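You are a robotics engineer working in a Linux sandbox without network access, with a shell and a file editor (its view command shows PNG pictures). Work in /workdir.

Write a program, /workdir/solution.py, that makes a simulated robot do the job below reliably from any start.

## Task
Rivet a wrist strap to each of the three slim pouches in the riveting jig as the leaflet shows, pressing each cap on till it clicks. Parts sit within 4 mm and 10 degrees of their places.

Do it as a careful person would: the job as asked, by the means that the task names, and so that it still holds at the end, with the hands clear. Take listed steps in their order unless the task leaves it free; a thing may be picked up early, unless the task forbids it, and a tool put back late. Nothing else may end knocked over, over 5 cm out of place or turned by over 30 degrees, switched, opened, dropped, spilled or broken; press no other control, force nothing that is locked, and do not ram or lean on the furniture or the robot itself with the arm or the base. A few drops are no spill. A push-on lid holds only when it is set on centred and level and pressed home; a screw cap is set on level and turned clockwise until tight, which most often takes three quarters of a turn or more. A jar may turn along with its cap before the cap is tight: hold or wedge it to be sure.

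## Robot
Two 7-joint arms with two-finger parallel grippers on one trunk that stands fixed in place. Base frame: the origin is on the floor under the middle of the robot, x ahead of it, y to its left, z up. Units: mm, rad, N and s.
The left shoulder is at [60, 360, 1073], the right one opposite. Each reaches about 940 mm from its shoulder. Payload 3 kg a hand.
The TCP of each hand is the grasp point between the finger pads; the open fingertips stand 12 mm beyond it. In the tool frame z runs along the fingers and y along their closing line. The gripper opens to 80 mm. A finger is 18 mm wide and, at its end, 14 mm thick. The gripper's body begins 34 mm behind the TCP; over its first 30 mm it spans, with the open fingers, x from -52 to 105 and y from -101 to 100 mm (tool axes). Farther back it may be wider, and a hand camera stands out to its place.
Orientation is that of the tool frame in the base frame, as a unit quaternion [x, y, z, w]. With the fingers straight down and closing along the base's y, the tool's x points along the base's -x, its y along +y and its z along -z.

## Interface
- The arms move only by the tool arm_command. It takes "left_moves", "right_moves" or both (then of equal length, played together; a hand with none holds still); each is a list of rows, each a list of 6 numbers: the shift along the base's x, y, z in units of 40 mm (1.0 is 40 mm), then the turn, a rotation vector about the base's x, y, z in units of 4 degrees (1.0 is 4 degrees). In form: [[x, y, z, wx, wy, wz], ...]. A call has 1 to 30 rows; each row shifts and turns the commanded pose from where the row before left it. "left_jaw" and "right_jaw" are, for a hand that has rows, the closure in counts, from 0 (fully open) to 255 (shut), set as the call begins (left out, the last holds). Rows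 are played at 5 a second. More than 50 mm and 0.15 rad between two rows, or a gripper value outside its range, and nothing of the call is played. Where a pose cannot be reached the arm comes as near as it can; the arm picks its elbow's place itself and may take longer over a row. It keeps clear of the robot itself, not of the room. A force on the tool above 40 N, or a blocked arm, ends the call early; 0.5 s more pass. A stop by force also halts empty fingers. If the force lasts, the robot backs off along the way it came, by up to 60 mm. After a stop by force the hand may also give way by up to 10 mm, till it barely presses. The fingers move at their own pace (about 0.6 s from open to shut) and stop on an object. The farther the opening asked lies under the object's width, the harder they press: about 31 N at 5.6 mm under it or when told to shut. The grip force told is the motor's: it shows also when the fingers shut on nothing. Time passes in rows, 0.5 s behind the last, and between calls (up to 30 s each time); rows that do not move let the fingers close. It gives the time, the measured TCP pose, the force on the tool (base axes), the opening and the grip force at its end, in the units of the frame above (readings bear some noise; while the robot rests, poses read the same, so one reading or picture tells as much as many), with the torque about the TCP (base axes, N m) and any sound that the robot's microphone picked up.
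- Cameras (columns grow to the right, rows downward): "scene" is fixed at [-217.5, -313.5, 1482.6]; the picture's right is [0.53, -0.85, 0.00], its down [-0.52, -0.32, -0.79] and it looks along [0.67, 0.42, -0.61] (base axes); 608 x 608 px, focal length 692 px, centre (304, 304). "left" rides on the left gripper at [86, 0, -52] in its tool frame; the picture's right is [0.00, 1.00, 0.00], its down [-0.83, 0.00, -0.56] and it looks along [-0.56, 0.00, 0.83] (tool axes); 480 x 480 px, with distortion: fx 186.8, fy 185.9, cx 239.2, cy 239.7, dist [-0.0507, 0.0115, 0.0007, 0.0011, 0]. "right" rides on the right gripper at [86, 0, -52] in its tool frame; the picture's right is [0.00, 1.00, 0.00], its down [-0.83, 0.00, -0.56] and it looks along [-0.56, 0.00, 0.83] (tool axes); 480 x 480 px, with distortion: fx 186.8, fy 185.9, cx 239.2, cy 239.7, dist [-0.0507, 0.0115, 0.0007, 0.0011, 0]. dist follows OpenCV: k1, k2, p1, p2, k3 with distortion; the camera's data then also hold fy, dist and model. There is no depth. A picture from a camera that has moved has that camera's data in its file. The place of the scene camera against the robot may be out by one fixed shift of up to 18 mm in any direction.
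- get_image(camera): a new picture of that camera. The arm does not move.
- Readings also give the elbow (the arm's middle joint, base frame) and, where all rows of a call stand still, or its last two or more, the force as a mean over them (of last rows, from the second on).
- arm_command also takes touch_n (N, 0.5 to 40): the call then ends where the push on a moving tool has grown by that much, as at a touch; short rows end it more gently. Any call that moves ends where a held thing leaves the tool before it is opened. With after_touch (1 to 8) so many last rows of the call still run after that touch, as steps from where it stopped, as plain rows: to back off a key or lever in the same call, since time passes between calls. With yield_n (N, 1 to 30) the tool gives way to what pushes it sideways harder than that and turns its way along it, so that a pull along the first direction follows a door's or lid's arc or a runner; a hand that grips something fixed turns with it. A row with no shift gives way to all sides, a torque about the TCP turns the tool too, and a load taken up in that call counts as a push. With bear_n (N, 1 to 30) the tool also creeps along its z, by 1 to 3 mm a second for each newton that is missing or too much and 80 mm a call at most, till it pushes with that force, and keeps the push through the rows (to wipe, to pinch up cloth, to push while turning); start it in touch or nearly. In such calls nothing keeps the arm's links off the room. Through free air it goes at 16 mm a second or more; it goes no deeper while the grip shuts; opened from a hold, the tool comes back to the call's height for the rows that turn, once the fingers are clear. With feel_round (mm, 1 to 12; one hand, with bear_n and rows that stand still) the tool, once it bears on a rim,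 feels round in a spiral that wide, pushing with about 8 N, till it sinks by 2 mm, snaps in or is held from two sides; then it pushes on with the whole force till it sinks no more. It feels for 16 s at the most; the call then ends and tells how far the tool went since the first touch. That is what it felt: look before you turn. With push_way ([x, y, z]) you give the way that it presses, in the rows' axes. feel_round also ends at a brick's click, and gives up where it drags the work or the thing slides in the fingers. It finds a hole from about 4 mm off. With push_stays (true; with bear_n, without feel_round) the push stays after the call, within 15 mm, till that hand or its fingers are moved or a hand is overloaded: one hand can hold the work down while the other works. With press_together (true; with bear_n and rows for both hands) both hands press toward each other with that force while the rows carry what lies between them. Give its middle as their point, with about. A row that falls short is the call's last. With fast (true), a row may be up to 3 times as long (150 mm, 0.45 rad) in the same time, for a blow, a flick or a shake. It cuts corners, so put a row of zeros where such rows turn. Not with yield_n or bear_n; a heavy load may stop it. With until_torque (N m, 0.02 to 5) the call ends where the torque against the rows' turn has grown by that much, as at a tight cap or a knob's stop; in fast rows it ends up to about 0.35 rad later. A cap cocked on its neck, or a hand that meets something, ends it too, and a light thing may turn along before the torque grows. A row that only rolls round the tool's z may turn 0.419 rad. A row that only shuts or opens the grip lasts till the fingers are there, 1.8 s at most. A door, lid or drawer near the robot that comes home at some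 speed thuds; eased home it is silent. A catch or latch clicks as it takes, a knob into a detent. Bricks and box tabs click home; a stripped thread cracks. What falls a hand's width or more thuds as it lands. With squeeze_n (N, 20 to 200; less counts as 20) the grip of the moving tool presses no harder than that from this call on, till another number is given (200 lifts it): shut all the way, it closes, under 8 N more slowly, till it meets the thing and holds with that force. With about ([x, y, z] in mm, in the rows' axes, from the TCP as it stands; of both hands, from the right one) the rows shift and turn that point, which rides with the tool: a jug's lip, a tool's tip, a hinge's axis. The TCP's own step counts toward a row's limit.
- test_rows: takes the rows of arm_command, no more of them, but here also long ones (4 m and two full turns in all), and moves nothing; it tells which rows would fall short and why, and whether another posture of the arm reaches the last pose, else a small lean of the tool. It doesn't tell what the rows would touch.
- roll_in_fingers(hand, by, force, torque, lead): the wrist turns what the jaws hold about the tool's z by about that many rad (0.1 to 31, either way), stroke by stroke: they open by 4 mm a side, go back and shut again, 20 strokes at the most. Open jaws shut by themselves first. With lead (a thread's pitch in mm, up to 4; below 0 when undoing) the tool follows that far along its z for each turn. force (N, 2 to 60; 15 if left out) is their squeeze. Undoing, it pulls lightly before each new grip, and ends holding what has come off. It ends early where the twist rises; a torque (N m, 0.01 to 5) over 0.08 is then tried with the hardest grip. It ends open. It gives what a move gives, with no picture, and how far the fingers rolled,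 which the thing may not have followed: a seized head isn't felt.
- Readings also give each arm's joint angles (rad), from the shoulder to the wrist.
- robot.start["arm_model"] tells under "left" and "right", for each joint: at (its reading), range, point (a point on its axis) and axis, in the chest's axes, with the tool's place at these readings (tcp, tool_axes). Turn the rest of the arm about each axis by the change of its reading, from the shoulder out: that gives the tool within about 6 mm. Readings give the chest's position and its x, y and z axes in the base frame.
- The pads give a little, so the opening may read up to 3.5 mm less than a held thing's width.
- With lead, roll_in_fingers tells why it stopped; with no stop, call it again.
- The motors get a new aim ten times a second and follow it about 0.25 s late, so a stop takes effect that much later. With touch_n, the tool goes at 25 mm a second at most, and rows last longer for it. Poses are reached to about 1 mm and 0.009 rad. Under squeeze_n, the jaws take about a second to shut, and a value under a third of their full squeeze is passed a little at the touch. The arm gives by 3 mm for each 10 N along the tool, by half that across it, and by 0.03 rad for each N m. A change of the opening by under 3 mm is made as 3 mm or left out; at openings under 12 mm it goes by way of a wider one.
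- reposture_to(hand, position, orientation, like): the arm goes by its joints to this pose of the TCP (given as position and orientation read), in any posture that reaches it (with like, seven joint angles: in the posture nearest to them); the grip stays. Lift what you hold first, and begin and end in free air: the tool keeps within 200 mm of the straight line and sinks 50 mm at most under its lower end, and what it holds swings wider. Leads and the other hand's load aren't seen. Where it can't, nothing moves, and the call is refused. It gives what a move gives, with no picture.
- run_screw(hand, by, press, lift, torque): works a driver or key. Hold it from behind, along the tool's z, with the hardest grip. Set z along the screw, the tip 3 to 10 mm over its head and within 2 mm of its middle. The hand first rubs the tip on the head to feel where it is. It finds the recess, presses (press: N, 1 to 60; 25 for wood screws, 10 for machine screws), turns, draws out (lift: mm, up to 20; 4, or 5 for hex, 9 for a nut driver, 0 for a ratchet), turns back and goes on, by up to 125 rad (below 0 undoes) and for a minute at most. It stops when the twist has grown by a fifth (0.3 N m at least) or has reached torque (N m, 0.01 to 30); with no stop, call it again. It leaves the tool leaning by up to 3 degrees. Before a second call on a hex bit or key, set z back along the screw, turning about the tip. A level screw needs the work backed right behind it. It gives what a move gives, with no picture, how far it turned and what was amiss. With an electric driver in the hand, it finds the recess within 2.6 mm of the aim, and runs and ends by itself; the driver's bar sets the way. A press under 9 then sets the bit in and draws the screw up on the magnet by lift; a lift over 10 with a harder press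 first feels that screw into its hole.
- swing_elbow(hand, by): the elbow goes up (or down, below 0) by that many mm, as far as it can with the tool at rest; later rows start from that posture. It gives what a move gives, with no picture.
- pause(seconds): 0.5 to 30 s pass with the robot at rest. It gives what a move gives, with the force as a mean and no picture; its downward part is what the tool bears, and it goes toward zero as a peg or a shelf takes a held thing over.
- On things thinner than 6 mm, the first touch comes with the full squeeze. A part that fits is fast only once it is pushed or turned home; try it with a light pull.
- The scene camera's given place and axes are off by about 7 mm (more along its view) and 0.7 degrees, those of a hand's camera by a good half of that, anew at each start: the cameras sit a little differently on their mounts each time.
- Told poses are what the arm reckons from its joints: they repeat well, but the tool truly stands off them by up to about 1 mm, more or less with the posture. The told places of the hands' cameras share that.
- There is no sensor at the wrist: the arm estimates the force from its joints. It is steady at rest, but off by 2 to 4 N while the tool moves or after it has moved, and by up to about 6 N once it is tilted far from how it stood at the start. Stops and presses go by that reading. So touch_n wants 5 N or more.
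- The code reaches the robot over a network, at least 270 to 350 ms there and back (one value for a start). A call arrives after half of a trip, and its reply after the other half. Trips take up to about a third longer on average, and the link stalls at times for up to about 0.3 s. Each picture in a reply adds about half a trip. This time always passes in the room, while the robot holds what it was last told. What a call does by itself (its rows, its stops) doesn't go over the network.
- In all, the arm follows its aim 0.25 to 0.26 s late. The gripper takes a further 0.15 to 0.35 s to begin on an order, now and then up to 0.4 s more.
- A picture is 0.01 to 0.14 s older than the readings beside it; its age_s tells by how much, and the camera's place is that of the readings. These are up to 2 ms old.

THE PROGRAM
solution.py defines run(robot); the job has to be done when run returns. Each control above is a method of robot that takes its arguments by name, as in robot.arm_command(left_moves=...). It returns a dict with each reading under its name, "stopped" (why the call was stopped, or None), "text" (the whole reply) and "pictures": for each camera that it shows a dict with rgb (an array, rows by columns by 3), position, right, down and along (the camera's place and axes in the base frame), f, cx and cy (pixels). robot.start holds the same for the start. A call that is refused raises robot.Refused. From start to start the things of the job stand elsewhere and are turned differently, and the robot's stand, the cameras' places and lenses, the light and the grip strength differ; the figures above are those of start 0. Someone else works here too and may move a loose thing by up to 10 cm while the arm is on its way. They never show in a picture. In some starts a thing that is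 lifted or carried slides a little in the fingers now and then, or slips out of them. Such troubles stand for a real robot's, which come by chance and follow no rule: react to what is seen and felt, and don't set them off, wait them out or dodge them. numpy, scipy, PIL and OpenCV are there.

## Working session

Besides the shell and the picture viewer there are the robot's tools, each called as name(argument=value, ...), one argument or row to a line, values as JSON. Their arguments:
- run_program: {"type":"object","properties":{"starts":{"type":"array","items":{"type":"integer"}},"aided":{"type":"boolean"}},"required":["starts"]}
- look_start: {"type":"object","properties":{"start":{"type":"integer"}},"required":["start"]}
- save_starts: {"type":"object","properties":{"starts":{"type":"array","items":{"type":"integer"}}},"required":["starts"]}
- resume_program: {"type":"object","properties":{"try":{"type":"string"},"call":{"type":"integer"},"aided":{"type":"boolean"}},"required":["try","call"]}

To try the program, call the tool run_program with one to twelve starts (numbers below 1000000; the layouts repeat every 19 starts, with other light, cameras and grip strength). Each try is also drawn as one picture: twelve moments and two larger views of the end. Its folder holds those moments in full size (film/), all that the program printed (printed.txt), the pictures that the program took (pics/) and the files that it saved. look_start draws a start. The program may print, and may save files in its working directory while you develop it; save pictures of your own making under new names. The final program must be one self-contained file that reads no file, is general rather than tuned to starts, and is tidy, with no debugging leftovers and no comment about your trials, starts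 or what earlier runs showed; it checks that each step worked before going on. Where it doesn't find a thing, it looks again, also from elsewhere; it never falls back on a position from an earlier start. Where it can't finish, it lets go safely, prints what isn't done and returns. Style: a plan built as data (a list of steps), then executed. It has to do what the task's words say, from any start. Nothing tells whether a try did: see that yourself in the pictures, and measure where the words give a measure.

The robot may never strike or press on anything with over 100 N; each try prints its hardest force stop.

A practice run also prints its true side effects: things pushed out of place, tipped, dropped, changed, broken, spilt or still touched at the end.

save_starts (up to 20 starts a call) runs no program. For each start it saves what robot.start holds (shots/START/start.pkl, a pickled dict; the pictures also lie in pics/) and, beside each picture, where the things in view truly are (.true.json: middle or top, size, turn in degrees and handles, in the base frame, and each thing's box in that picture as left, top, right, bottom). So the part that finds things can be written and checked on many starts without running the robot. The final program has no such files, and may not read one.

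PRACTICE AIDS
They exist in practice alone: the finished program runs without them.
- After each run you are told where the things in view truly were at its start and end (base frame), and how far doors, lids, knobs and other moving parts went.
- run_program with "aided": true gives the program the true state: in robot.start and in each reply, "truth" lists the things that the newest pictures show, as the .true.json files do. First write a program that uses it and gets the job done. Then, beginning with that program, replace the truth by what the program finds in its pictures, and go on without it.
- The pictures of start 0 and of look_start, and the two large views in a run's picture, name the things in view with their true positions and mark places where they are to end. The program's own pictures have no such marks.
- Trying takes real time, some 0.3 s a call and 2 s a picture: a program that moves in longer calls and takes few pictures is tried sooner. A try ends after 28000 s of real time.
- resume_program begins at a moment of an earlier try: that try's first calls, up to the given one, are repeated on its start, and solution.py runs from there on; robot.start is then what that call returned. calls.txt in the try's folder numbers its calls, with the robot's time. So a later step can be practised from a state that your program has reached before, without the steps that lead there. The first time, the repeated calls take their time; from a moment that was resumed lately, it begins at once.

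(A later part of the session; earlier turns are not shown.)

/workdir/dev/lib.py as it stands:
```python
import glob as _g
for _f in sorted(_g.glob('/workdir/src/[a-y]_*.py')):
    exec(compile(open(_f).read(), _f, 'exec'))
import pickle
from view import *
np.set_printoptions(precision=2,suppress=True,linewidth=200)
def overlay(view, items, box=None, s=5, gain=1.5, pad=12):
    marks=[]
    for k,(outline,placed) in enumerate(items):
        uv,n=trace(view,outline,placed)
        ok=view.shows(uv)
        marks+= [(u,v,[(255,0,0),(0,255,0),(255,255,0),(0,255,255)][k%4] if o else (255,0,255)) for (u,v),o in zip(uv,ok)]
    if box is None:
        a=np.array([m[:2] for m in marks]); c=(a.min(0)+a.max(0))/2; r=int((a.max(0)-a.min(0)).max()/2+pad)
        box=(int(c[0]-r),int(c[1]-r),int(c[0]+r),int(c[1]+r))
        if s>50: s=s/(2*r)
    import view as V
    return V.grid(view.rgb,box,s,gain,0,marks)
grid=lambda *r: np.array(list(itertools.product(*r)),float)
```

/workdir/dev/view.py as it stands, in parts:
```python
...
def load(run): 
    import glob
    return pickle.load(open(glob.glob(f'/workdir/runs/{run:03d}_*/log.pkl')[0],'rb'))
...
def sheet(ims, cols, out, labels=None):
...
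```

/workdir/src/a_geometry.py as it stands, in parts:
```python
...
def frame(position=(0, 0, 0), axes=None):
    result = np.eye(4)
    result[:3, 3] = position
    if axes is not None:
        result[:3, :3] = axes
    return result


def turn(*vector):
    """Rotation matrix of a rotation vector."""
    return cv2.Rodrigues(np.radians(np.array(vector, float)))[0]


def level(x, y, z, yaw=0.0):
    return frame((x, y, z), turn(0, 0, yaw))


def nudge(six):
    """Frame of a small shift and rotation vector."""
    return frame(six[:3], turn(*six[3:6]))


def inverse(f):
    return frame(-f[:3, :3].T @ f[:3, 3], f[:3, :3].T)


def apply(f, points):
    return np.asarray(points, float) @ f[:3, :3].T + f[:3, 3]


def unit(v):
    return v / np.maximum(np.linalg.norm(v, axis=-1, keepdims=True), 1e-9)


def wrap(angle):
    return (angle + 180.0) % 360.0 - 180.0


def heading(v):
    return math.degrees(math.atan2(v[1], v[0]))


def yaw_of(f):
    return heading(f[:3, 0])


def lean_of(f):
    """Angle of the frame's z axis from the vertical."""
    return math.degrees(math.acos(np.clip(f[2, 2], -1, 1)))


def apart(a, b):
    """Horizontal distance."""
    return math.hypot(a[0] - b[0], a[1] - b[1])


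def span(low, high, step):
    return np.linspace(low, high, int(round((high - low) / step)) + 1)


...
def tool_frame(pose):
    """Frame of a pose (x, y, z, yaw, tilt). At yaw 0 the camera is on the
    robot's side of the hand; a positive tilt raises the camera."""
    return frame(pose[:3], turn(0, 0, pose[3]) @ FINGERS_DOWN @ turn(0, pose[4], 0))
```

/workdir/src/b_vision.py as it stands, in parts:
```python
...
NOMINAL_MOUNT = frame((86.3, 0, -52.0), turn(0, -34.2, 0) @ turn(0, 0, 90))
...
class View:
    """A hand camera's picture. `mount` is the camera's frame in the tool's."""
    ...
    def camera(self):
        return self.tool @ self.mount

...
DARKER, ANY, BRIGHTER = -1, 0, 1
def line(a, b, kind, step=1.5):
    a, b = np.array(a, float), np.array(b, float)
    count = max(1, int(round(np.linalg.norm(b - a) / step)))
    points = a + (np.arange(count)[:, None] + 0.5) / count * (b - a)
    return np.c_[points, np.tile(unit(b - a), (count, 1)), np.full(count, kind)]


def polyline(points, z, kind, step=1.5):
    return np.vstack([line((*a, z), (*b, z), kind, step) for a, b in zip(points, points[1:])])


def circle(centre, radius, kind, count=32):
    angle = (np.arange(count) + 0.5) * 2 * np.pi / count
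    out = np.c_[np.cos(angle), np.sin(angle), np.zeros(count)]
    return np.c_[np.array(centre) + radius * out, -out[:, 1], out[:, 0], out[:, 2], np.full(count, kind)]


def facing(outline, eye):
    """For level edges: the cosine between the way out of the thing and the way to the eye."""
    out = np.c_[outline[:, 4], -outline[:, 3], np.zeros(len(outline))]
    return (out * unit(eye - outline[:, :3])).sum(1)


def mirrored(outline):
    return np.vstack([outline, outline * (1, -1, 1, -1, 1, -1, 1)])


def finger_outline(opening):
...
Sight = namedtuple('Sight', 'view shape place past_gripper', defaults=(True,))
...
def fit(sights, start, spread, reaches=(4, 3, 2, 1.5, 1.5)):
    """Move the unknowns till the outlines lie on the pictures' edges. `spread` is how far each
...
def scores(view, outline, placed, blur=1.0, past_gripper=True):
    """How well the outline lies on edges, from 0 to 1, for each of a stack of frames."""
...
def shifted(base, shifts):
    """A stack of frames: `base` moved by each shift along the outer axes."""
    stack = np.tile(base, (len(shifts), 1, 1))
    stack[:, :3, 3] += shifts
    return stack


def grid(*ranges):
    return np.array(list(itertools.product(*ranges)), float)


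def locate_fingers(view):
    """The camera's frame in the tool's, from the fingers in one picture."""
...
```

View /workdir/tmp/b.png

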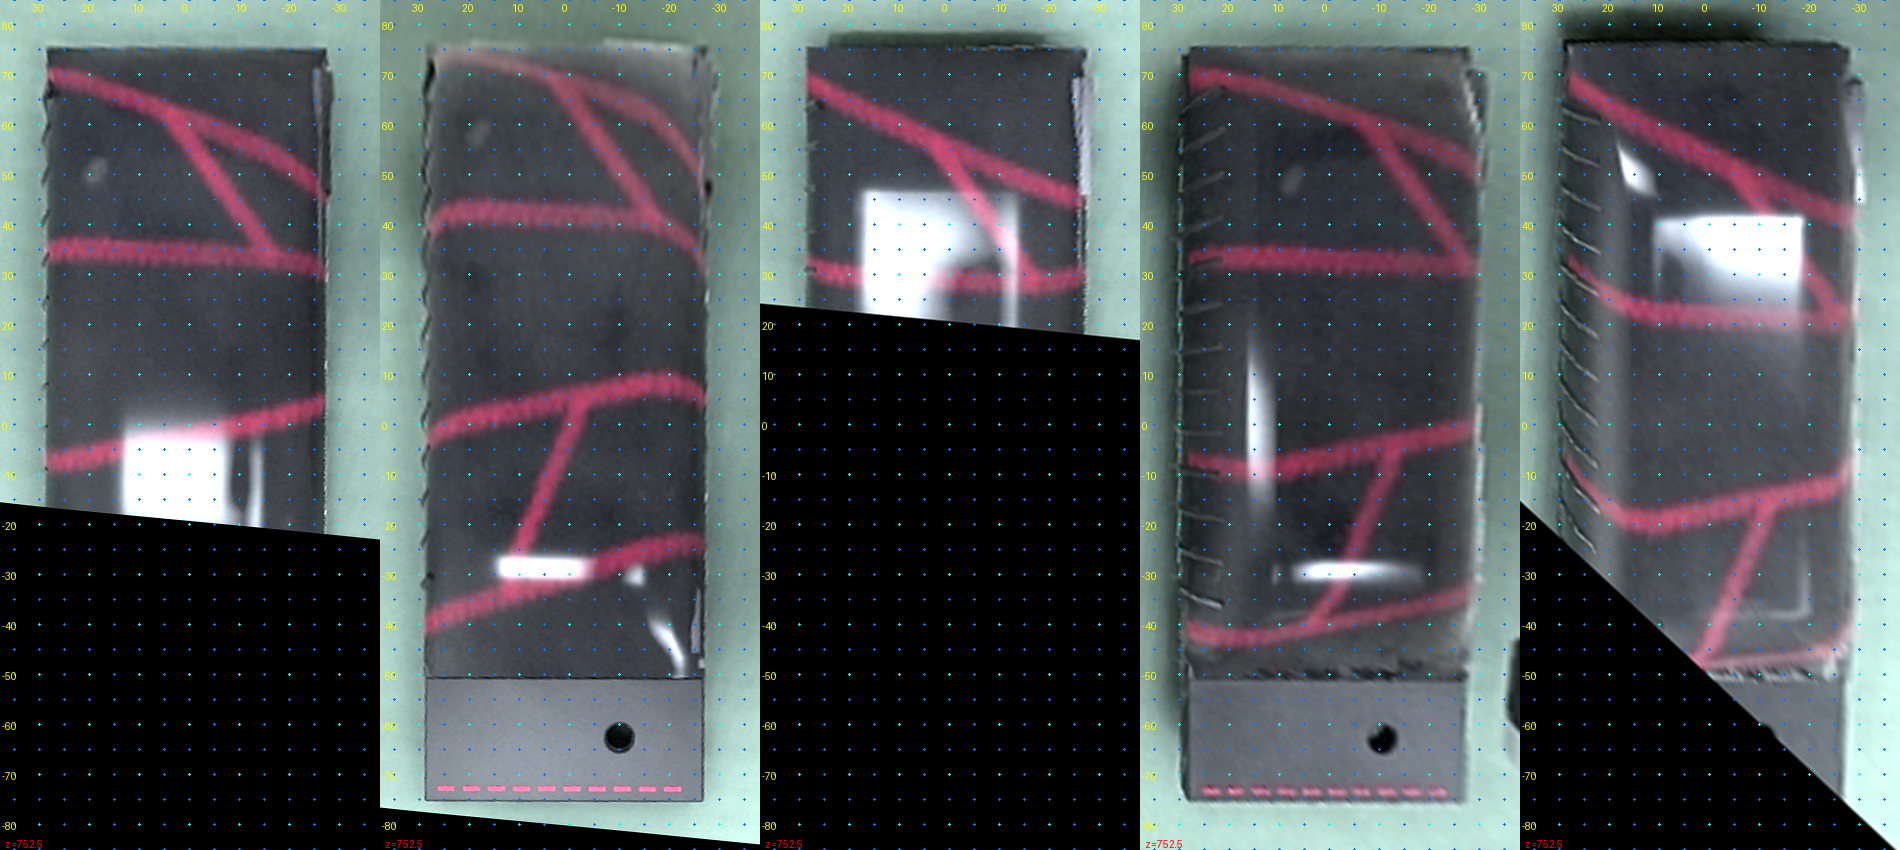

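```bash
cd /workdir; cat >> src/b_vision.py <<'E'


Found = namedtuple('Found', 'frame support')
FIXED = 1e-3


def locate(views, shape, guess, spread, search=0.0, reaches=(3, 2, 1.5, 1.5)):
    """A thing's frame from its outline, starting at a guess that may be `search` off sideways.
    `spread` says how freely it shifts along and turns about its own axes."""
    if search:
        steps = span(-search, search, max(0.75, search / 10))
        stack = shifted(guess, grid(steps, steps, [0]))
        total = sum(scores(view, shape(apply(inverse(guess), view.camera[:3, 3])), inverse(view.camera) @ stack, 1.2)
                    for view in views)
        guess = stack[total.argmax()]
    sights = [Sight(view, shape, lambda x, seen=inverse(view.camera) @ guess: seen @ nudge(x)) for view in views]
    result = fit(sights, np.zeros(6), spread, reaches)
    return Found(guess @ nudge(result.x), float(np.mean(result.support)))
E
cat > src/c_shapes.py <<'E'


# ---------------------------------------------------------------- the things
# Each has its own frame, with z up from its underside. The pouch and the tab
# have their origin at the hole; x points away from the robot when they lie in
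# the jig.

PLATE = (105.0, 150.0, 10.0)
ANVIL_X, ANVIL_YS, ANVIL_TOP, CUP_FLOOR = -45.8, (-95.0, 0.0, 95.0), 19.6, 16.8
POST_HEAD, POST_LENGTH = 2.4, 15.0
FLAP_LOW, FLAP_TOP = 9.5, 12.5
POUCH_LOW, POUCH_HIGH = (-12.6, -16.8, 0.0), (138.2, 38.7, 22.0)
POUCH_MIDDLE = (62.8, 10.95)
TAB_THICK = 3.7
CAP_PROFILE = ((6.3, 0.0), (6.3, 4.2), (5.6, 5.3), (4.2, 6.2), (2.2, 6.8), (0.0, 7.0))


def skirted(outline, eye, drop):
    """The outline of a slab: where a side faces the eye, its lower edge bounds the slab."""
    outline = outline.copy()
    outline[facing(outline, eye) > 0, 2] -= drop
    return outline


def jig_shape(eye):
    x, y, z = PLATE
    edges = polyline([(x, y), (-x, y), (-x, -y), (x, -y)], z, ANY, 6)
    parts = [edges[facing(edges, eye) < 0.3]]
    for y in ANVIL_YS:
        parts += [circle((ANVIL_X, y, ANVIL_TOP - 0.5), 10.1, BRIGHTER, 16),
                  circle((ANVIL_X, y, ANVIL_TOP), 6.35, DARKER, 24),
                  line((-82.85, y - 10, 23.3), (-82.85, y + 10, 23.3), ANY, 2.5)]
    return np.vstack(parts)


def anvil_shape(eye):
    return np.vstack([circle((0, 0, -0.5), 10.1, BRIGHTER, 16), circle((0, 0, 0), 6.35, DARKER, 32)])


def stem_shape(eye, low=POST_HEAD + 1):
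    toward = unit(np.array([eye[0], eye[1], 0.0]))
    side = 2.0 * np.array([-toward[1], toward[0], 0.0])
    top, bottom = np.array([0, 0, POST_LENGTH - 1.0]), np.array([0, 0, low])
    tip = circle((0, 0, POST_LENGTH - 0.5), 1.75, ANY, 16)
    tip = tip[tip[:, :3] @ toward < 0]
    if math.hypot(eye[0], eye[1]) < 0.45 * abs(eye[2]):
        return tip
    return np.vstack([line(side + bottom, side + top, ANY, 1.0), line(top - side, bottom - side, ANY, 1.0), tip])


def crosses(points, eye, radius, low, high):
    """Whether the lines from points to the eye pass through a cylinder about the z axis."""
    path = points[:, None] + span(0.5, 20, 0.5)[:, None] * unit(eye - points)[:, None]
    return ((np.hypot(path[..., 0], path[..., 1]) < radius) & (path[..., 2] > low) & (path[..., 2] < high)).any(1)


def head_shape(eye):
    head = circle((0, 0, POST_HEAD if eye[2] > 0 else 0.0), 6.0, ANY, 36)
    return head[~crosses(head[:, :3], eye, 2.7, POST_HEAD, POST_LENGTH + 0.5)]


def post_shape(eye):
    stem = stem_shape(eye)
    return np.vstack([head_shape(eye), stem[~crosses(stem[:, :3], eye, 6.3, 0, POST_HEAD)]])


def cap_shape(eye):
    """The dome against what lies behind it."""
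    angle = np.radians(span(0, 352.5, 7.5))
    body = np.array([(r * math.cos(a), r * math.sin(a), z) for r, z in CAP_PROFILE[:-1] for a in angle] + [(0, 0, 7.0)])
    ahead = unit(-eye)
    right = unit(np.cross(ahead, (0.001, 0.002, 1)))
    rays = body - eye
    flat = np.c_[rays @ right, rays @ np.cross(right, ahead)] / (rays @ ahead)[:, None]
    rim = body[cv2.convexHull(flat.astype(np.float32), returnPoints=False).ravel()]
    outline = np.vstack([line(a, b, ANY, 0.8) for a, b in zip(rim, np.roll(rim, -1, 0))])
    return outline[outline[:, 2] > 3.0]


def flap_shape(eye):
    (x, right, _), (_, left, _) = POUCH_LOW, POUCH_HIGH
    edges = polyline([(11, left), (x, left), (x, right), (11, right)], FLAP_TOP, DARKER, 2.5)
    stitches = [polyline([(-10.9, y + 1), (-10.9, y - 1)], FLAP_TOP, BRIGHTER, 2) for y in span(-10.8, 34.2, 5)]
    stitches += [polyline([(-9.7, y - 1), (-9.7, y + 1)], FLAP_TOP, BRIGHTER, 2) for y in span(-10.8, 34.2, 5)]
    edges = skirted(edges, eye, FLAP_TOP - FLAP_LOW)
    edges[:, 6] = ANY
    return np.vstack([edges, circle((0, 0, FLAP_TOP), 2.9, ANY, 28), *stitches])


def pouch_shape(eye):
    (_, right, _), (end, left, _) = POUCH_LOW, POUCH_HIGH
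    sides = np.vstack([polyline([(15, right), (end - 3, right)], 11.0, DARKER, 4),
                       polyline([(end - 3, left), (15, left)], 11.0, DARKER, 4)])
    return np.vstack([flap_shape(eye), sides[np.abs(facing(sides, eye)) < 0.45]])


def tab_shape(eye):
    half = [(10.7, 0), (10.7, 5), (4.5, 10.8), (0, 11.2), (-5.5, 10.9), (-13.5, 5.5), (-17.5, 5.5)]
    edges = np.vstack([polyline(half, TAB_THICK, DARKER, 1.2), polyline([(-20.6, 5), (-20.6, 0)], TAB_THICK, DARKER, 1.2),
                       polyline([(-28.9, 0), (-28.9, 3.8)], TAB_THICK, DARKER, 1.2),
                       polyline([(-33, 4), (-39, 4)], TAB_THICK, DARKER, 1.5),
                       polyline([(-49, 4), (-56, 4)], TAB_THICK, DARKER, 1.5)])
    outline = [skirted(mirrored(edges), eye, TAB_THICK), circle((-44, 0, 4.8), 3.8, BRIGHTER, 16)]
    if unit(eye)[2] > 0.9:
        outline.append(circle((0, 0, TAB_THICK), 2.45, DARKER, 20))
    return np.vstack(outline)
E
cat > src/d_hand.py <<'E'


# ---------------------------------------------------------------- the hands

class Trouble(Exception):
    """A step did not go as planned and has to be tried anew."""


OPEN = 80.0


class Hand:
    """One arm with its gripper and camera. Poses are (x, y, z, yaw, tilt)."""

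    def __init__(self, robot, name):
        self.robot, self.name = robot, name
        self.side = 1 if name == 'left' else -1
        self.shoulder = np.array([60.0, 360.0 * self.side, 1073.0])
        self.mount = NOMINAL_MOUNT
        self.bias = np.zeros(3)
        self.reply = robot.start
        self.angles = np.zeros(2)
        self.adopt_orientation()

    def reading(self, what):
        return np.array(self.reply[f'{self.name}_{what}'], float)

    @property
    def tool(self):
        return frame(self.reading('position') + self.bias, Rotation.from_quat(self.reading('orientation')).as_matrix())

    @property
    def pose(self):
        return np.r_[self.tool[:3, 3], self.angles]

    @property
    def opening(self):
        return float(self.reading('gripper_width'))

    def adopt_orientation(self):
        """Take the measured orientation for the commanded one, as the robot does after a stop."""
        self.aim = self.tool[:3, :3]
        yaw = heading(self.aim[:, 1]) - 90
        upright = turn(0, 0, -yaw) @ self.aim
        self.angles = np.array([self.angles[0] + wrap(yaw - self.angles[0]), -math.degrees(math.asin(upright[0, 2]))])

    def send(self, rows, opening=None, **options):
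        options[f'{self.name}_moves'] = [[float(v) for v in row] for row in rows]
        if opening is not None:
            options[f'{self.name}_jaw'] = int(round(np.clip(255 * (1 - opening / OPEN), 0, 255)))
        self.reply = self.robot.arm_command(**options)
        return self.reply['stopped']

    def move(self, *poses, step=45.0, opening=None, **options):
        """Go through the poses in straight lines. Gives the reason if the robot stopped early."""
        here, axes, plan = self.pose, self.aim, []
        for pose in poses:
            change = np.array(pose, float) - here
            count = max(1, math.ceil(np.linalg.norm(change[:3]) / step), math.ceil(np.linalg.norm(change[3:]) / 7.5))
            for k in range(1, count + 1):
                between = here + change * k / count
                turned = tool_frame(between)[:3, :3]
                spin = Rotation.from_matrix(turned @ axes.T).as_rotvec(degrees=True)
                plan.append((np.r_[change[:3] / count / 40, spin / 4], between[3:], turned))
                axes = turned
            here = here + change
        for first in range(0, len(plan), 30):
            chunk = plan[first:first + 30]
            stopped = self.send([row for row, _, _ in chunk], opening, **options)
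            self.angles, self.aim = chunk[-1][1:]
            if Rotation.from_matrix(self.aim.T @ self.tool[:3, :3]).magnitude() > 0.03:
                self.adopt_orientation()
            if stopped:
                return stopped
        return None

    def go(self, *poses, **options):
        """A move through free air."""
        stopped = self.move(*poses, **options)
        if stopped or np.linalg.norm(self.pose[:3] - poses[-1][:3]) > 4:
            raise Trouble(f'the {self.name} arm did not arrive ({stopped or "out of reach"})')

    def set_jaws(self, opening, rows=3):
        self.send([np.zeros(6)] * rows, opening)

    def look(self):
        picture = self.robot.get_image(camera=self.name)['pictures'][self.name]
        view = View(picture, self.mount, self.opening)
        self.bias = view.tool[:3, 3] - self.reading('position')
        return view


def raised(pose, by):
    return np.array(pose, float) + (0, 0, by, 0, 0)


def camera_pose(place, yaw, tilt=0.0):
    """The pose that brings the camera to a place."""
    return np.r_[place - apply(tool_frame((0, 0, 0, yaw, tilt)), NOMINAL_MOUNT[:3, 3]), yaw, tilt]


def calibrate(hand, fingers, views, jig):
    """Fit the camera's mount and the jig's place together. The fingers tie the camera to the
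    tool; the jig, seen from several sides, gives the camera's true direction."""
    first = locate_fingers(fingers[0]).x
    sights = [Sight(view, jig_shape, lambda x, view=view: inverse(view.tool @ NOMINAL_MOUNT @ nudge(x)) @ jig @ level(*x[6:]))
              for view in views]
    sights += [Sight(view, lambda eye, view=view: finger_outline(view.opening),
                     lambda x: inverse(NOMINAL_MOUNT @ nudge(x)), False) for view in fingers]
    result = fit(sights, (*first, 0, 0, 0, 0), (3, 3, 3, 1, 1, 1, 8, 8, 4, 3), (6, 4, 3, 2, 1.5, 1.5))
    hand.mount = NOMINAL_MOUNT @ nudge(result.x)
    return Found(jig @ level(*result.x[6:]), min(result.support))
E
cat > dev/rec.py <<'E'


# ======== development only
import pickle, time, traceback
np.set_printoptions(precision=2, suppress=True, linewidth=220)
LOG, FITS = [], []
class Recorder:
    def __init__(self, robot):
        self._r = robot; self.start = robot.start; self.Refused = robot.Refused
        self.truth = robot.start.get('truth'); LOG.append(('start', {}, dict(robot.start))); self.verbose = True
    def __getattr__(self, name):
        def call(**kw):
            rep = getattr(self._r, name)(**kw)
            LOG.append((name, kw, dict(rep)))
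            if rep.get('truth'): self.truth = rep['truth']
            if name == 'get_image':
                for p in rep['pictures'].values(): p['index'] = len(LOG) - 1
            elif name != 'test_rows' and (self.verbose or rep.get('stopped')):
                h = 'right' if 'right_moves' in kw else 'left'
                extra = {k: v for k, v in rep.items() if not k.startswith(('left', 'right', 'chest')) and k not in ('time_s', 'text', 'pictures', 'stopped', 'truth')}
                opts = {k: v for k, v in kw.items() if 'moves' not in k}
                print(f'  #{len(LOG)-1} t={rep["time_s"]} {h[0]}', rep[h + '_position'], 'F', rep[h + '_force'], 'w', rep[h + '_gripper_width'], opts or '', rep['stopped'] or '', extra or '')
            return rep
        return call
    def things(self, word):
        return [t for t in self.truth if word in t['name'] and 'size' in t]
_View_init = View.__init__
def _init(self, picture, mount, opening):
    _View_init(self, picture, mount, opening); self.index = picture.get('index', 0)
View.__init__ = _init
_locate = locate
def locate(views, shape, guess, spread, *a, **k):
    f = _locate(views, shape, guess, spread, *a, **k)
    FITS.append(dict(views=[(v.index, v.mount, v.opening) for v in views], shape=shape.__name__, guess=guess, spread=spread, a=a, k=k, frame=f.frame, support=f.support))
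    print(f'  fit{len(FITS)-1} {shape.__name__} pics {[v.index for v in views]} at', f.frame[:3, 3], f'yaw {yaw_of(f.frame):.1f} lean {lean_of(f.frame):.1f} moved', f.frame[:3, 3] - guess[:3, 3], f'support {f.support:.2f}')
    return f
def dev_run(robot, body):
    rec = Recorder(robot)
    try:
        body(rec)
    except Exception:
        traceback.print_exc(); print(traceback.format_exc())
    finally:
        pickle.dump(dict(log=LOG, fits=FITS), open('log.pkl', 'wb'))
E
cat > dev/x1.py <<'E'
def cal(hand, jig):
    views = []
    for p, yaw, tilt in (((-85, 0, 200), 0, 0), ((-60, -30, 120), 30, 15), ((-110, 30, 110), -30, 0)):
        hand.go(camera_pose(apply(jig, p), yaw, tilt)); views.append(hand.look())
    f = calibrate(hand, views, views, jig)
    m = inverse(NOMINAL_MOUNT) @ hand.mount
    print('cal', f.frame[:3, 3], yaw_of(f.frame), f.support, m[:3, 3], Rotation.from_matrix(m[:3, :3]).as_rotvec(degrees=True), 'bias', hand.bias)
    return f.frame
def show(r, word):
    print('   truth', [(t['centre'], t['yaw'], t['tilt']) for t in r.things(word)])
def body(r):
    L, R = Hand(r, 'left'), Hand(r, 'right')
    j = r.things('jig')[0]['centre']; jig = level(j[0], j[1], 740)
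    R.go((430, -480, 1000, 0, 0))
    jig = cal(L, jig); T = jig[2, 3]
    XY = (1.5, 1.5, FIXED, FIXED, FIXED, FIXED)
    for n in range(2):
        for k in range(3):
            ps = [t['centre'] for t in r.things('post') if t['centre'][1] < j[1] - 120 and t['centre'][2] < 750]
            c = min(ps, key=lambda c: c[0])
            yaw = 0
            L.go(raised(L.pose, 30), camera_pose(np.array([c[0] - 15, c[1], T + 115]), yaw), opening=20); v0 = L.look()
            if any(apart(t['centre'], c) < 3 for t in r.things('post')): break
        p = locate([v0], post_shape, level(c[0], c[1], T), XY, 4).frame
        grip = np.array([p[0, 3] + 2, p[1, 3], T + 19, yaw, 0])
        L.go(raised(grip, 25)); v1 = L.look()
        locate([v1], post_shape, p, XY)
        L.go(grip, step=10); v2 = L.look()
        locate([v2], post_shape, p, XY)
        p = locate([v0, v1, v2], post_shape, p, (1, 1, 1, FIXED, FIXED, FIXED)).frame
        L.set_jaws(0, 4); v3 = L.look()
        q = locate([v3], head_shape, p, XY).frame
        held = inverse(v3.tool) @ q; print('held', held[:3, 3], 'by earlier', (inverse(v3.tool) @ p)[:3, 3])
        a = apply(jig, (ANVIL_X, ANVIL_YS[1 - n], ANVIL_TOP))
        def pose_for(x, y, z):
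            return np.r_[np.array([x, y, z]) - L.aim @ held[:3, 3], 0, 0]
        L.go(raised(L.pose, 50), pose_for(a[0], a[1], T + 50), pose_for(a[0], a[1], a[2] + 14), step=25); v4 = L.look()
        J = locate([v4], jig_shape, jig, (1, 1, 1, FIXED, FIXED, 0.3)).frame
        a = apply(J, (ANVIL_X, ANVIL_YS[1 - n], ANVIL_TOP)); print('anvil', a)
        locate([v4], anvil_shape, level(*a), XY)
        q = locate([v4], head_shape, v4.tool @ held, XY).frame; print('held', (inverse(v4.tool) @ q)[:3, 3])
        for dx, dy in ([(0, 2), (0, 1.2), (0, 0.8), (0, 0.5), (0, -0.5), (0, -0.8), (0, 0)] if n else [(2, 0), (1.2, 0), (0.8, 0), (0.5, 0), (-0.5, 0), (-0.8, 0), (0, 0)]):
            L.go(pose_for(a[0] + dx, a[1] + dy, a[2] + 8), pose_for(a[0] + dx, a[1] + dy, a[2] + 2), step=4)
            e0 = apply(L.tool, held[:3, 3]) - a
            L.move(pose_for(a[0] + dx, a[1] + dy, a[2] - 8), step=1.0, touch_n=6)
            print('TRY', dx, dy, 'above', e0, 'end', apply(L.tool, held[:3, 3]) - a, L.reading('force'))
        v5 = L.look(); show(r, 'post')
        L.set_jaws(20); L.go(raised(L.pose, 25), step=10); v6 = L.look(); show(r, 'post')
        locate([v6], post_shape, level(a[0], a[1], T + CUP_FLOOR), XY)
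def run(robot): dev_run(robot, body)
E
cat > dev/mk.sh <<'E'
#!/bin/bash
cd /workdir; cat src/[a-y]_*.py dev/rec.py "$@" > solution.py; python -m py_compile solution.py && wc -l solution.py
E
chmod +x dev/mk.sh; dev/mk.sh dev/x1.py
```

```text
653 solution.py
```

run_program(
  starts=[0],
  aided=true,
)

```text
start 0: the program ran to its end; ended at 58 s after 36 calls; force stops 1, the hardest at 140 N; side effects: none; picture: runs/007_start0/film.png
truly, at the start (base frame, mm): rivet post middle [289.0, 116.0, 747.0], turned -100.0 degrees; slim pouch middle [453.0, 487.0, 751.0], turned -175.0 degrees; short strap tab middle [346.0, 9.0, 763.0], turned -176.0 degrees; rivet post middle [592.0, -124.0, 747.0], turned 124.0 degrees; slim pouch middle [522.0, 589.0, 751.0], turned 176.0 degrees; short strap tab middle [350.0, -41.0, 763.0], turned -176.0 degrees; rivet post middle [498.0, -48.0, 756.0], turned -77.0 degrees; slim pouch middle [391.0, 734.0, 751.0], turned 57.0 degrees; short strap tab middle [353.0, -91.0, 763.0], turned -176.0 degrees; rivet cap middle [465.0, 17.0, 763.0], turned -86.0 degrees; rivet cap middle [468.0, -33.0, 763.0], turned -86.0 degrees; rivet cap middle [471.0, -83.0, 763.0], turned -86.0 degrees; strap leaflet middle [634.0, 265.0, 888.0], turned -90.0 degrees; riveting jig middle [465.0, 265.0, 754.0], turned -90.0 degrees; rivet board middle [406.0, -37.0, 751.0], turned -86.0 degrees; short wrist strap middle [264.0, -97.0, 750.0]
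truly, at the end (base frame, mm): rivet post middle [420.0, 265.0, 765.0], turned -103.0 degrees; slim pouch middle [453.0, 487.0, 751.0], turned -175.0 degrees; short strap tab middle [346.0, 9.0, 763.0], turned -176.0 degrees; rivet post middle [592.0, -124.0, 747.0], turned 124.0 degrees; slim pouch middle [522.0, 589.0, 751.0], turned 176.0 degrees; short strap tab middle [350.0, -41.0, 763.0], turned -176.0 degrees; rivet post middle [498.0, -48.0, 756.0], turned -77.0 degrees; slim pouch middle [391.0, 734.0, 751.0], turned 57.0 degrees; short strap tab middle [353.0, -91.0, 763.0], turned -176.0 degrees; rivet cap middle [465.0, 17.0, 763.0], turned -86.0 degrees; rivet cap middle [468.0, -33.0, 763.0], turned -86.0 degrees; rivet cap middle [471.0, -83.0, 763.0], turned -86.0 degrees; rivet board middle [406.0, -37.0, 751.0], turned -86.0 degrees; strap leaflet middle [639.0, 273.0, 888.0], turned -89.0 degrees; short wrist strap middle [264.0, -97.0, 750.0]; short wrist strap middle [261.0, -47.0, 749.0]
 was asked; the commanded pose now lies on the row's line, as far along as the tool got"}
TRY 0 0 above [-0.54  0.26  1.3 ] end [-0.34  0.36 -0.1 ] [ 0.9 -1.3  1.2]
   truth [([418.0, 265.0, 767.0], -101.0, 2), ([592.0, -124.0, 747.0], 124.0, 0), ([498.0, -48.0, 756.0], -77.0, 0)]
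  #33 t=52.4 l [420.6, 265.3, 777.0] F [0.8, -1.2, 1.2] w 20.3 {'left_jaw': 191}  
  #34 t=53.9 l [420.3, 265.4, 802.2] F [0.5, -0.7, -0.6] w 20.3   
   truth [([420.0, 265.0, 765.0], -103.0, 20), ([592.0, -124.0, 747.0], 124.0, 0), ([498.0, -48.0, 756.0], -77.0, 0)]
  fit8 post_shape pics [35] at [418.91 265.13 756.7 ] yaw -0.0 lean 0.0 moved [ 0.34 -0.22 -0.  ] support 0.78
  #36 t=57.8 l [647.4, -98.2, 804.5] F [-0.4, 1.0, 1.0] w 20.3 {'left_jaw': 191} stopped in row 12 (left hand): the force on the tool passed its limit at 140 N (the readings are from after the stop); the commanded pose is now the measured one {'stops so far': '1, the hardest at 140 N', 'stopped in row 12 (left hand)': 'the force on the tool passed its limit at 140 N (the readings are from after the stop); the commanded pose is now the measured one'}
Traceback (most recent call last):
  File "solution.py", line 599, in dev_run
    body(rec)
    ~~~~^^^^^
  File "solution.py", line 625, in body
    L.go(raised(L.pose, 30), camera_pose(np.array([c[0] - 15, c[1], T + 115]), yaw), opening=20); v0 = L.look()
    ~~~~^^^^^^^^^^^^^^^^^^^^^^^^^^^^^^^^^^^^^^^^^^^^^^^^^^^^^^^^^^^^^^^^^^^^^^^^^^^^^^^^^^^^^^^^
  File "solution.py", line 528, in go
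    raise Trouble(f'the {self.name} arm did not arrive ({stopped or "out of reach"})')
<run_path>.Trouble: the left arm did not arrive (stopped in row 12 (left hand): the force on the tool passed its limit at 140 N (the readings are from after the stop); the commanded pose is now the measured one)
Traceback (most recent call last):
  File "solution.py", line 599, in dev_run
    body(rec)
    ~~~~^^^^^
  File "solution.py", line 625, in body
    L.go(raised(L.pose, 30), camera_pose(np.array([c[0] - 15, c[1], T + 115]), yaw), opening=20); v0 = L.look()
    ~~~~^^^^^^^^^^^^^^^^^^^^^^^^^^^^^^^^^^^^^^^^^^^^^^^^^^^^^^^^^^^^^^^^^^^^^^^^^^^^^^^^^^^^^^^^
  File "solution.py", line 528, in go
    raise Trouble(f'the {self.name} arm did not arrive ({stopped or "out of reach"})')
<run_path>.Trouble: the left arm did not arrive (stopped in row 12 (left hand): the force on the tool passed its limit at 140 N (the readings are from after the stop); the commanded pose is now the measured one)
```

```bash
cd /workdir; cut -c1-210 runs/007_start0/printed.txt | grep -v "^  #\(1[6-9]\|2[0-9]\|3[0-1]\) " | head -50; grep "^  #18" runs/007_start0/printed.txt
cat > dev/ov.py <<'E'
from lib import *
import sys,glob
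def getlog(run,start=None):
    return pickle.load(open(sorted(glob.glob(f'/workdir/runs/{run:03d}_*/log.pkl'))[0],'rb'))
def getview(D,i,mount,opening,hand=None):
    P=D['log'][i][2]['pictures']; v=View(list(P.values())[0] if hand is None else P[hand],mount,opening); v.index=i; return v
def fitpics(D,ks,size=370,gain=1.5,raw=False):
    ims=[];lab=[]
    for k in ks:
        f=D['fits'][k]
        for (i,m,o) in f['views']:
            v=getview(D,i,m,o); placed=inverse(v.camera)@f['frame']
            out=globals()[f['shape']](inverse(placed)[:3,3])
            ims.append(overlay(v,[(out,placed)],None,size,gain)); lab.append(f"{k} {f['shape']} pic{i} {f['support']:.2f}")
    return ims,lab
if __name__=='__main__':
    D=getlog(int(sys.argv[1])); ks=[int(a) for a in sys.argv[2:]] or range(len(D['fits']))
    ims,lab=fitpics(D,ks); sheet(ims,5,'a.png',lab)
E
cd dev; python ov.py 7 0 1 2 4 5 6 7 8
```

```text
  #1 t=3.1 r [430.5, -479.4, 1000.1] F [0.6, -1.4, -0.3] w 80.1   
  #2 t=4.7 l [466.5, 264.1, 887.7] F [0.2, 0.0, 1.2] w 80.1   
  #4 t=7.1 l [466.5, 269.4, 786.6] F [-0.2, 1.2, 2.0] w 80.1   
  #6 t=10.3 l [429.8, 252.7, 798.0] F [1.7, 0.2, 0.0] w 80.1   
cal [464.85 265.26 739.9 ] -0.2110262502720531 0.8141453586663646 [ 0.65 -1.4   6.11] [ 0.03 -0.71  0.02] bias [-0.65 -0.04  0.2 ]
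  #8 t=13.0 l [360.3, 115.6, 802.7] F [0.4, 0.3, 1.4] w 19.8 {'left_jaw': 191}  
  fit0 post_shape pics [9] at [288.1  116.34 739.9 ] yaw -0.0 lean 0.0 moved [-0.9   0.34  0.  ] support 0.76
  #10 t=14.8 l [291.2, 116.5, 783.4] F [1.7, 0.4, 1.5] w 19.8   
  fit1 post_shape pics [11] at [288.91 116.2  739.9 ] yaw -0.0 lean 0.0 moved [ 0.8  -0.13  0.  ] support 0.87
  #12 t=16.8 l [291.3, 115.6, 758.0] F [0.4, -0.3, 1.7] w 19.8   
  fit2 post_shape pics [13] at [288.8  116.09 739.9 ] yaw -0.0 lean 0.0 moved [ 0.69 -0.25 -0.  ] support 0.87
  fit3 post_shape pics [9, 11, 13] at [288.09 116.2  740.54] yaw -0.0 lean 0.0 moved [-0.01 -0.14  0.64] support 0.81
  #14 t=19.2 l [291.2, 115.8, 758.0] F [0.5, -0.2, 1.7] w 3.4 {'left_jaw': 255}  
  fit4 head_shape pics [15] at [288.4  116.06 740.54] yaw -0.0 lean 0.0 moved [ 0.31 -0.14 -0.  ] support 0.88
held [ 2.25 -0.03 17.8 ] by earlier [ 2.55  0.1  17.8 ]
  fit5 jig_shape pics [17] at [464.36 265.1  740.06] yaw -0.3 lean 0.0 moved [-0.48 -0.16  0.16] support 0.83
anvil [418.56 265.35 759.66]
  fit6 anvil_shape pics [17] at [419.08 265.32 759.66] yaw -0.0 lean 0.0 moved [ 0.51 -0.03  0.  ] support 0.90
  fit7 head_shape pics [17] at [418.42 265.85 773.56] yaw -0.0 lean 0.0 moved [-0.09  0.12 -0.  ] support 1.00
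held [ 2.34  0.09 17.8 ]
TRY 2 0 above [2.26 0.16 1.9 ] end [ 2.16  0.36 -1.  ] [ 0.8 -0.4  1.4]
TRY 1.2 0 above [ 1.46 -0.14  2.3 ] end [ 1.26 -0.24 -2.8 ] [ 0.7 -0.5  2.1]
TRY 0.8 0 above [0.66 0.16 1.9 ] end [ 1.26  0.16 -3.1 ] [0.2 0.5 2.2]
TRY 0.5 0 above [-0.04  0.36  2.2 ] end [0.06 0.16 0.1 ] [0.1 0.  1.6]
TRY -0.5 0 above [-0.44 -0.04  2.1 ] end [-0.44 -0.04  0.1 ] [ 1.1 -1.   1.2]
TRY -0.8 0 above [-0.94  0.76  2.2 ] end [-0.54 -0.24 -0.1 ] [ 0.4 -0.6  0.9]
TRY 0 0 above [-0.54  0.26  1.3 ] end [-0.34  0.36 -0.1 ] [ 0.9 -1.3  1.2]
   truth [([418.0, 265.0, 767.0], -101.0, 2), ([592.0, -124.0, 747.0], 124.0, 0), ([498.0, -48.0, 756.0], -77.0, 0)]
  #33 t=52.4 l [420.6, 265.3, 777.0] F [0.8, -1.2, 1.2] w 20.3 {'left_jaw': 191}  
  #34 t=53.9 l [420.3, 265.4, 802.2] F [0.5, -0.7, -0.6] w 20.3   
   truth [([420.0, 265.0, 765.0], -103.0, 20), ([592.0, -124.0, 747.0], 124.0, 0), ([498.0, -48.0, 756.0], -77.0, 0)]
  fit8 post_shape pics [35] at [418.91 265.13 756.7 ] yaw -0.0 lean 0.0 moved [ 0.34 -0.22 -0.  ] support 0.78
  #36 t=57.8 l [647.4, -98.2, 804.5] F [-0.4, 1.0, 1.0] w 20.3 {'left_jaw': 191} stopped in row 12 (left hand): the force on the tool passed its limit at 140 N (the readings are from after the stop); the comman
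Traceback (most recent call last):
  File "solution.py", line 599, in dev_run
    body(rec)
    ~~~~^^^^^
  File "solution.py", line 625, in body
    L.go(raised(L.pose, 30), camera_pose(np.array([c[0] - 15, c[1], T + 115]), yaw), opening=20); v0 = L.look()
    ~~~~^^^^^^^^^^^^^^^^^^^^^^^^^^^^^^^^^^^^^^^^^^^^^^^^^^^^^^^^^^^^^^^^^^^^^^^^^^^^^^^^^^^^^^^^
  File "solution.py", line 528, in go
    raise Trouble(f'the {self.name} arm did not arrive ({stopped or "out of reach"})')
<run_path>.Trouble: the left arm did not arrive (stopped in row 12 (left hand): the force on the tool passed its limit at 140 N (the readings are from after the stop); the commanded pose is now the measured one
Traceback (most recent call last):
  File "solution.py", line 599, in dev_run
    body(rec)
    ~~~~^^^^^
  File "solution.py", line 625, in body
    L.go(raised(L.pose, 30), camera_pose(np.array([c[0] - 15, c[1], T + 115]), yaw), opening=20); v0 = L.look()
    ~~~~^^^^^^^^^^^^^^^^^^^^^^^^^^^^^^^^^^^^^^^^^^^^^^^^^^^^^^^^^^^^^^^^^^^^^^^^^^^^^^^^^^^^^^^^
```

View /workdir/tmp/a.png

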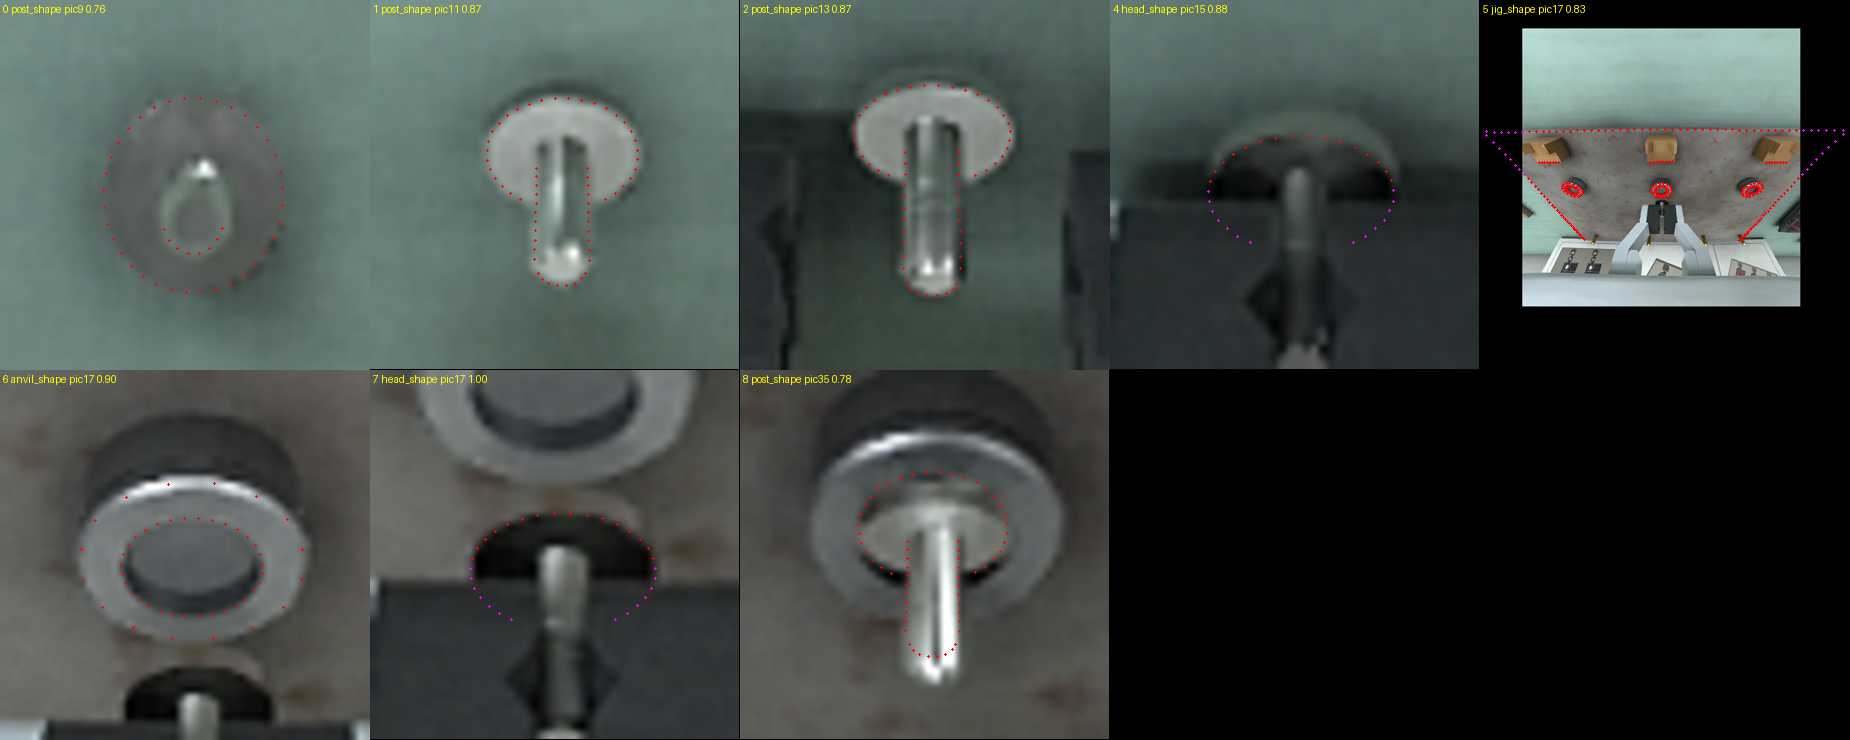

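```bash
cd /workdir; sed -i 's/POST_HEAD, POST_LENGTH = 2.4, 15.0/POST_HEAD, POST_LENGTH = 3.0, 15.0/' src/c_shapes.py
sed -i "s/rep\['stopped'\] or '', extra or '')/(rep['stopped'] or '')[:150], {k[:25]: str(v)[:200] for k, v in extra.items() if not k.startswith('stop')} or '')/" dev/rec.py
cat > dev/x2.py <<'E'
def cal(hand, jig):
    views = []
    for p, yaw, tilt in (((-85, 0, 200), 0, 0), ((-60, -30, 120), 30, 15), ((-110, 30, 110), -30, 0)):
        hand.go(camera_pose(apply(jig, p), yaw, tilt)); views.append(hand.look())
    f = calibrate(hand, views, views, jig)
    m = inverse(NOMINAL_MOUNT) @ hand.mount
    print('cal', f.frame[:3, 3], yaw_of(f.frame), f.support, m[:3, 3], Rotation.from_matrix(m[:3, :3]).as_rotvec(degrees=True), 'bias', hand.bias)
    return f.frame
def show(r, word):
    print('   truth', [(t['centre'], t['yaw'], t['tilt']) for t in r.things(word)])
def body(r):
    L, R = Hand(r, 'left'), Hand(r, 'right')
    j = r.things('jig')[0]['centre']; jig = level(j[0], j[1], 740)
    R.go((430, -480, 1000, 0, 0))
    jig = cal(L, jig); T = jig[2, 3]
    XY = (1.5, 1.5, FIXED, FIXED, FIXED, FIXED)
    c = (289, 116); yaw = 0
    L.go(raised(L.pose, 30), camera_pose(np.array([c[0] - 15, c[1], T + 115]), yaw), opening=20); v0 = L.look()
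    p = locate([v0], post_shape, level(c[0], c[1], T), XY, 4).frame
    grip = np.array([p[0, 3] + 5, p[1, 3], T + 16, yaw, 0])
    L.go(raised(grip, 25)); L.go(grip, step=10); v2 = L.look()
    p = locate([v2], post_shape, p, XY).frame
    L.set_jaws(0, 4); v3 = L.look()
    q = locate([v3], head_shape, p, XY).frame
    held = inverse(v3.tool) @ p; print('held', held[:3, 3], (inverse(v3.tool) @ q)[:3, 3])
    a = apply(jig, (ANVIL_X, 0, ANVIL_TOP))
    def pose_for(x, y, z):
        return np.r_[np.array([x, y, z]) - L.aim @ held[:3, 3], 0, 0]
    L.go(raised(L.pose, 50), pose_for(a[0], a[1], T + 50), pose_for(a[0], a[1], a[2] + 14), step=25); v4 = L.look()
    a = locate([v4], anvil_shape, level(*a), XY).frame[:3, 3]
    q = locate([v4], head_shape, v4.tool @ held, XY).frame; print('held', (inverse(v4.tool) @ q)[:3, 3])
    r.verbose = False
    cmd = L.reading('position').copy()
    def raw(tag, *shifts, **k):
        nonlocal cmd
        cmd = cmd + np.sum(shifts, 0)
        L.send([np.r_[np.array(s) / 40, 0, 0, 0] for s in shifts], **k)
        print(tag, 'cmd', cmd, 'err', L.reading('position') - cmd, L.reading('orientation') * 1000, L.reading('joint angles') * 1000)
    Z = (0, 0, 0)
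    for k in range(4): raw('same', (0, 0, 8), (0, 0, -4), (0, 0, -4))
    for k in range(4): raw('same+still', (0, 0, 8), (0, 0, -4), (0, 0, -4), Z, Z, Z)
    for k in range(5): raw('x.3', (0.3, 0, 8), (0, 0, -4), (0, 0, -4), Z)
    for k in range(5): raw('y.3', (0, 0.3, 8), (0, 0, -4), (0, 0, -4), Z)
    for k in range(5): raw('x-.3 big', (-0.3, 0, 20), Z, (0, 0, -20), Z)
    for k in range(5): raw('y-.3 slow', (0, -0.3, 6), *[(0, 0, -1)] * 6, Z)
    for k in range(4): raw('down', (0, 0, -2), Z)
    r.verbose = True
    for dx, dy in [(1.0, 0), (-1.0, 0), (0, 1.0), (1.5, -1.5), (0, 0)]:
        L.go(pose_for(a[0] + dx, a[1] + dy, a[2] + 8), pose_for(a[0] + dx, a[1] + dy, a[2] + 1), step=4)
        e0 = apply(L.tool, held[:3, 3]) - a
        L.send([np.zeros(6)] * 3, bear_n=8, feel_round=3)
        print('TRY', dx, dy, 'above', e0, 'end', apply(L.tool, held[:3, 3]) - a, L.reading('force'), L.reply['text'].split('chest axes')[1][60:])
        v = L.look(); show(r, 'post')
        q = locate([v], head_shape, v.tool @ held, XY).frame; print('held', (inverse(v.tool) @ q)[:3, 3])
    L.set_jaws(20); L.go(raised(L.pose, 25), step=10); v6 = L.look(); show(r, 'post')
    locate([v6], post_shape, level(a[0], a[1], T + CUP_FLOOR), XY)
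def run(robot): dev_run(robot, body)
E
dev/mk.sh dev/x2.py
```

```text
660 solution.py
```

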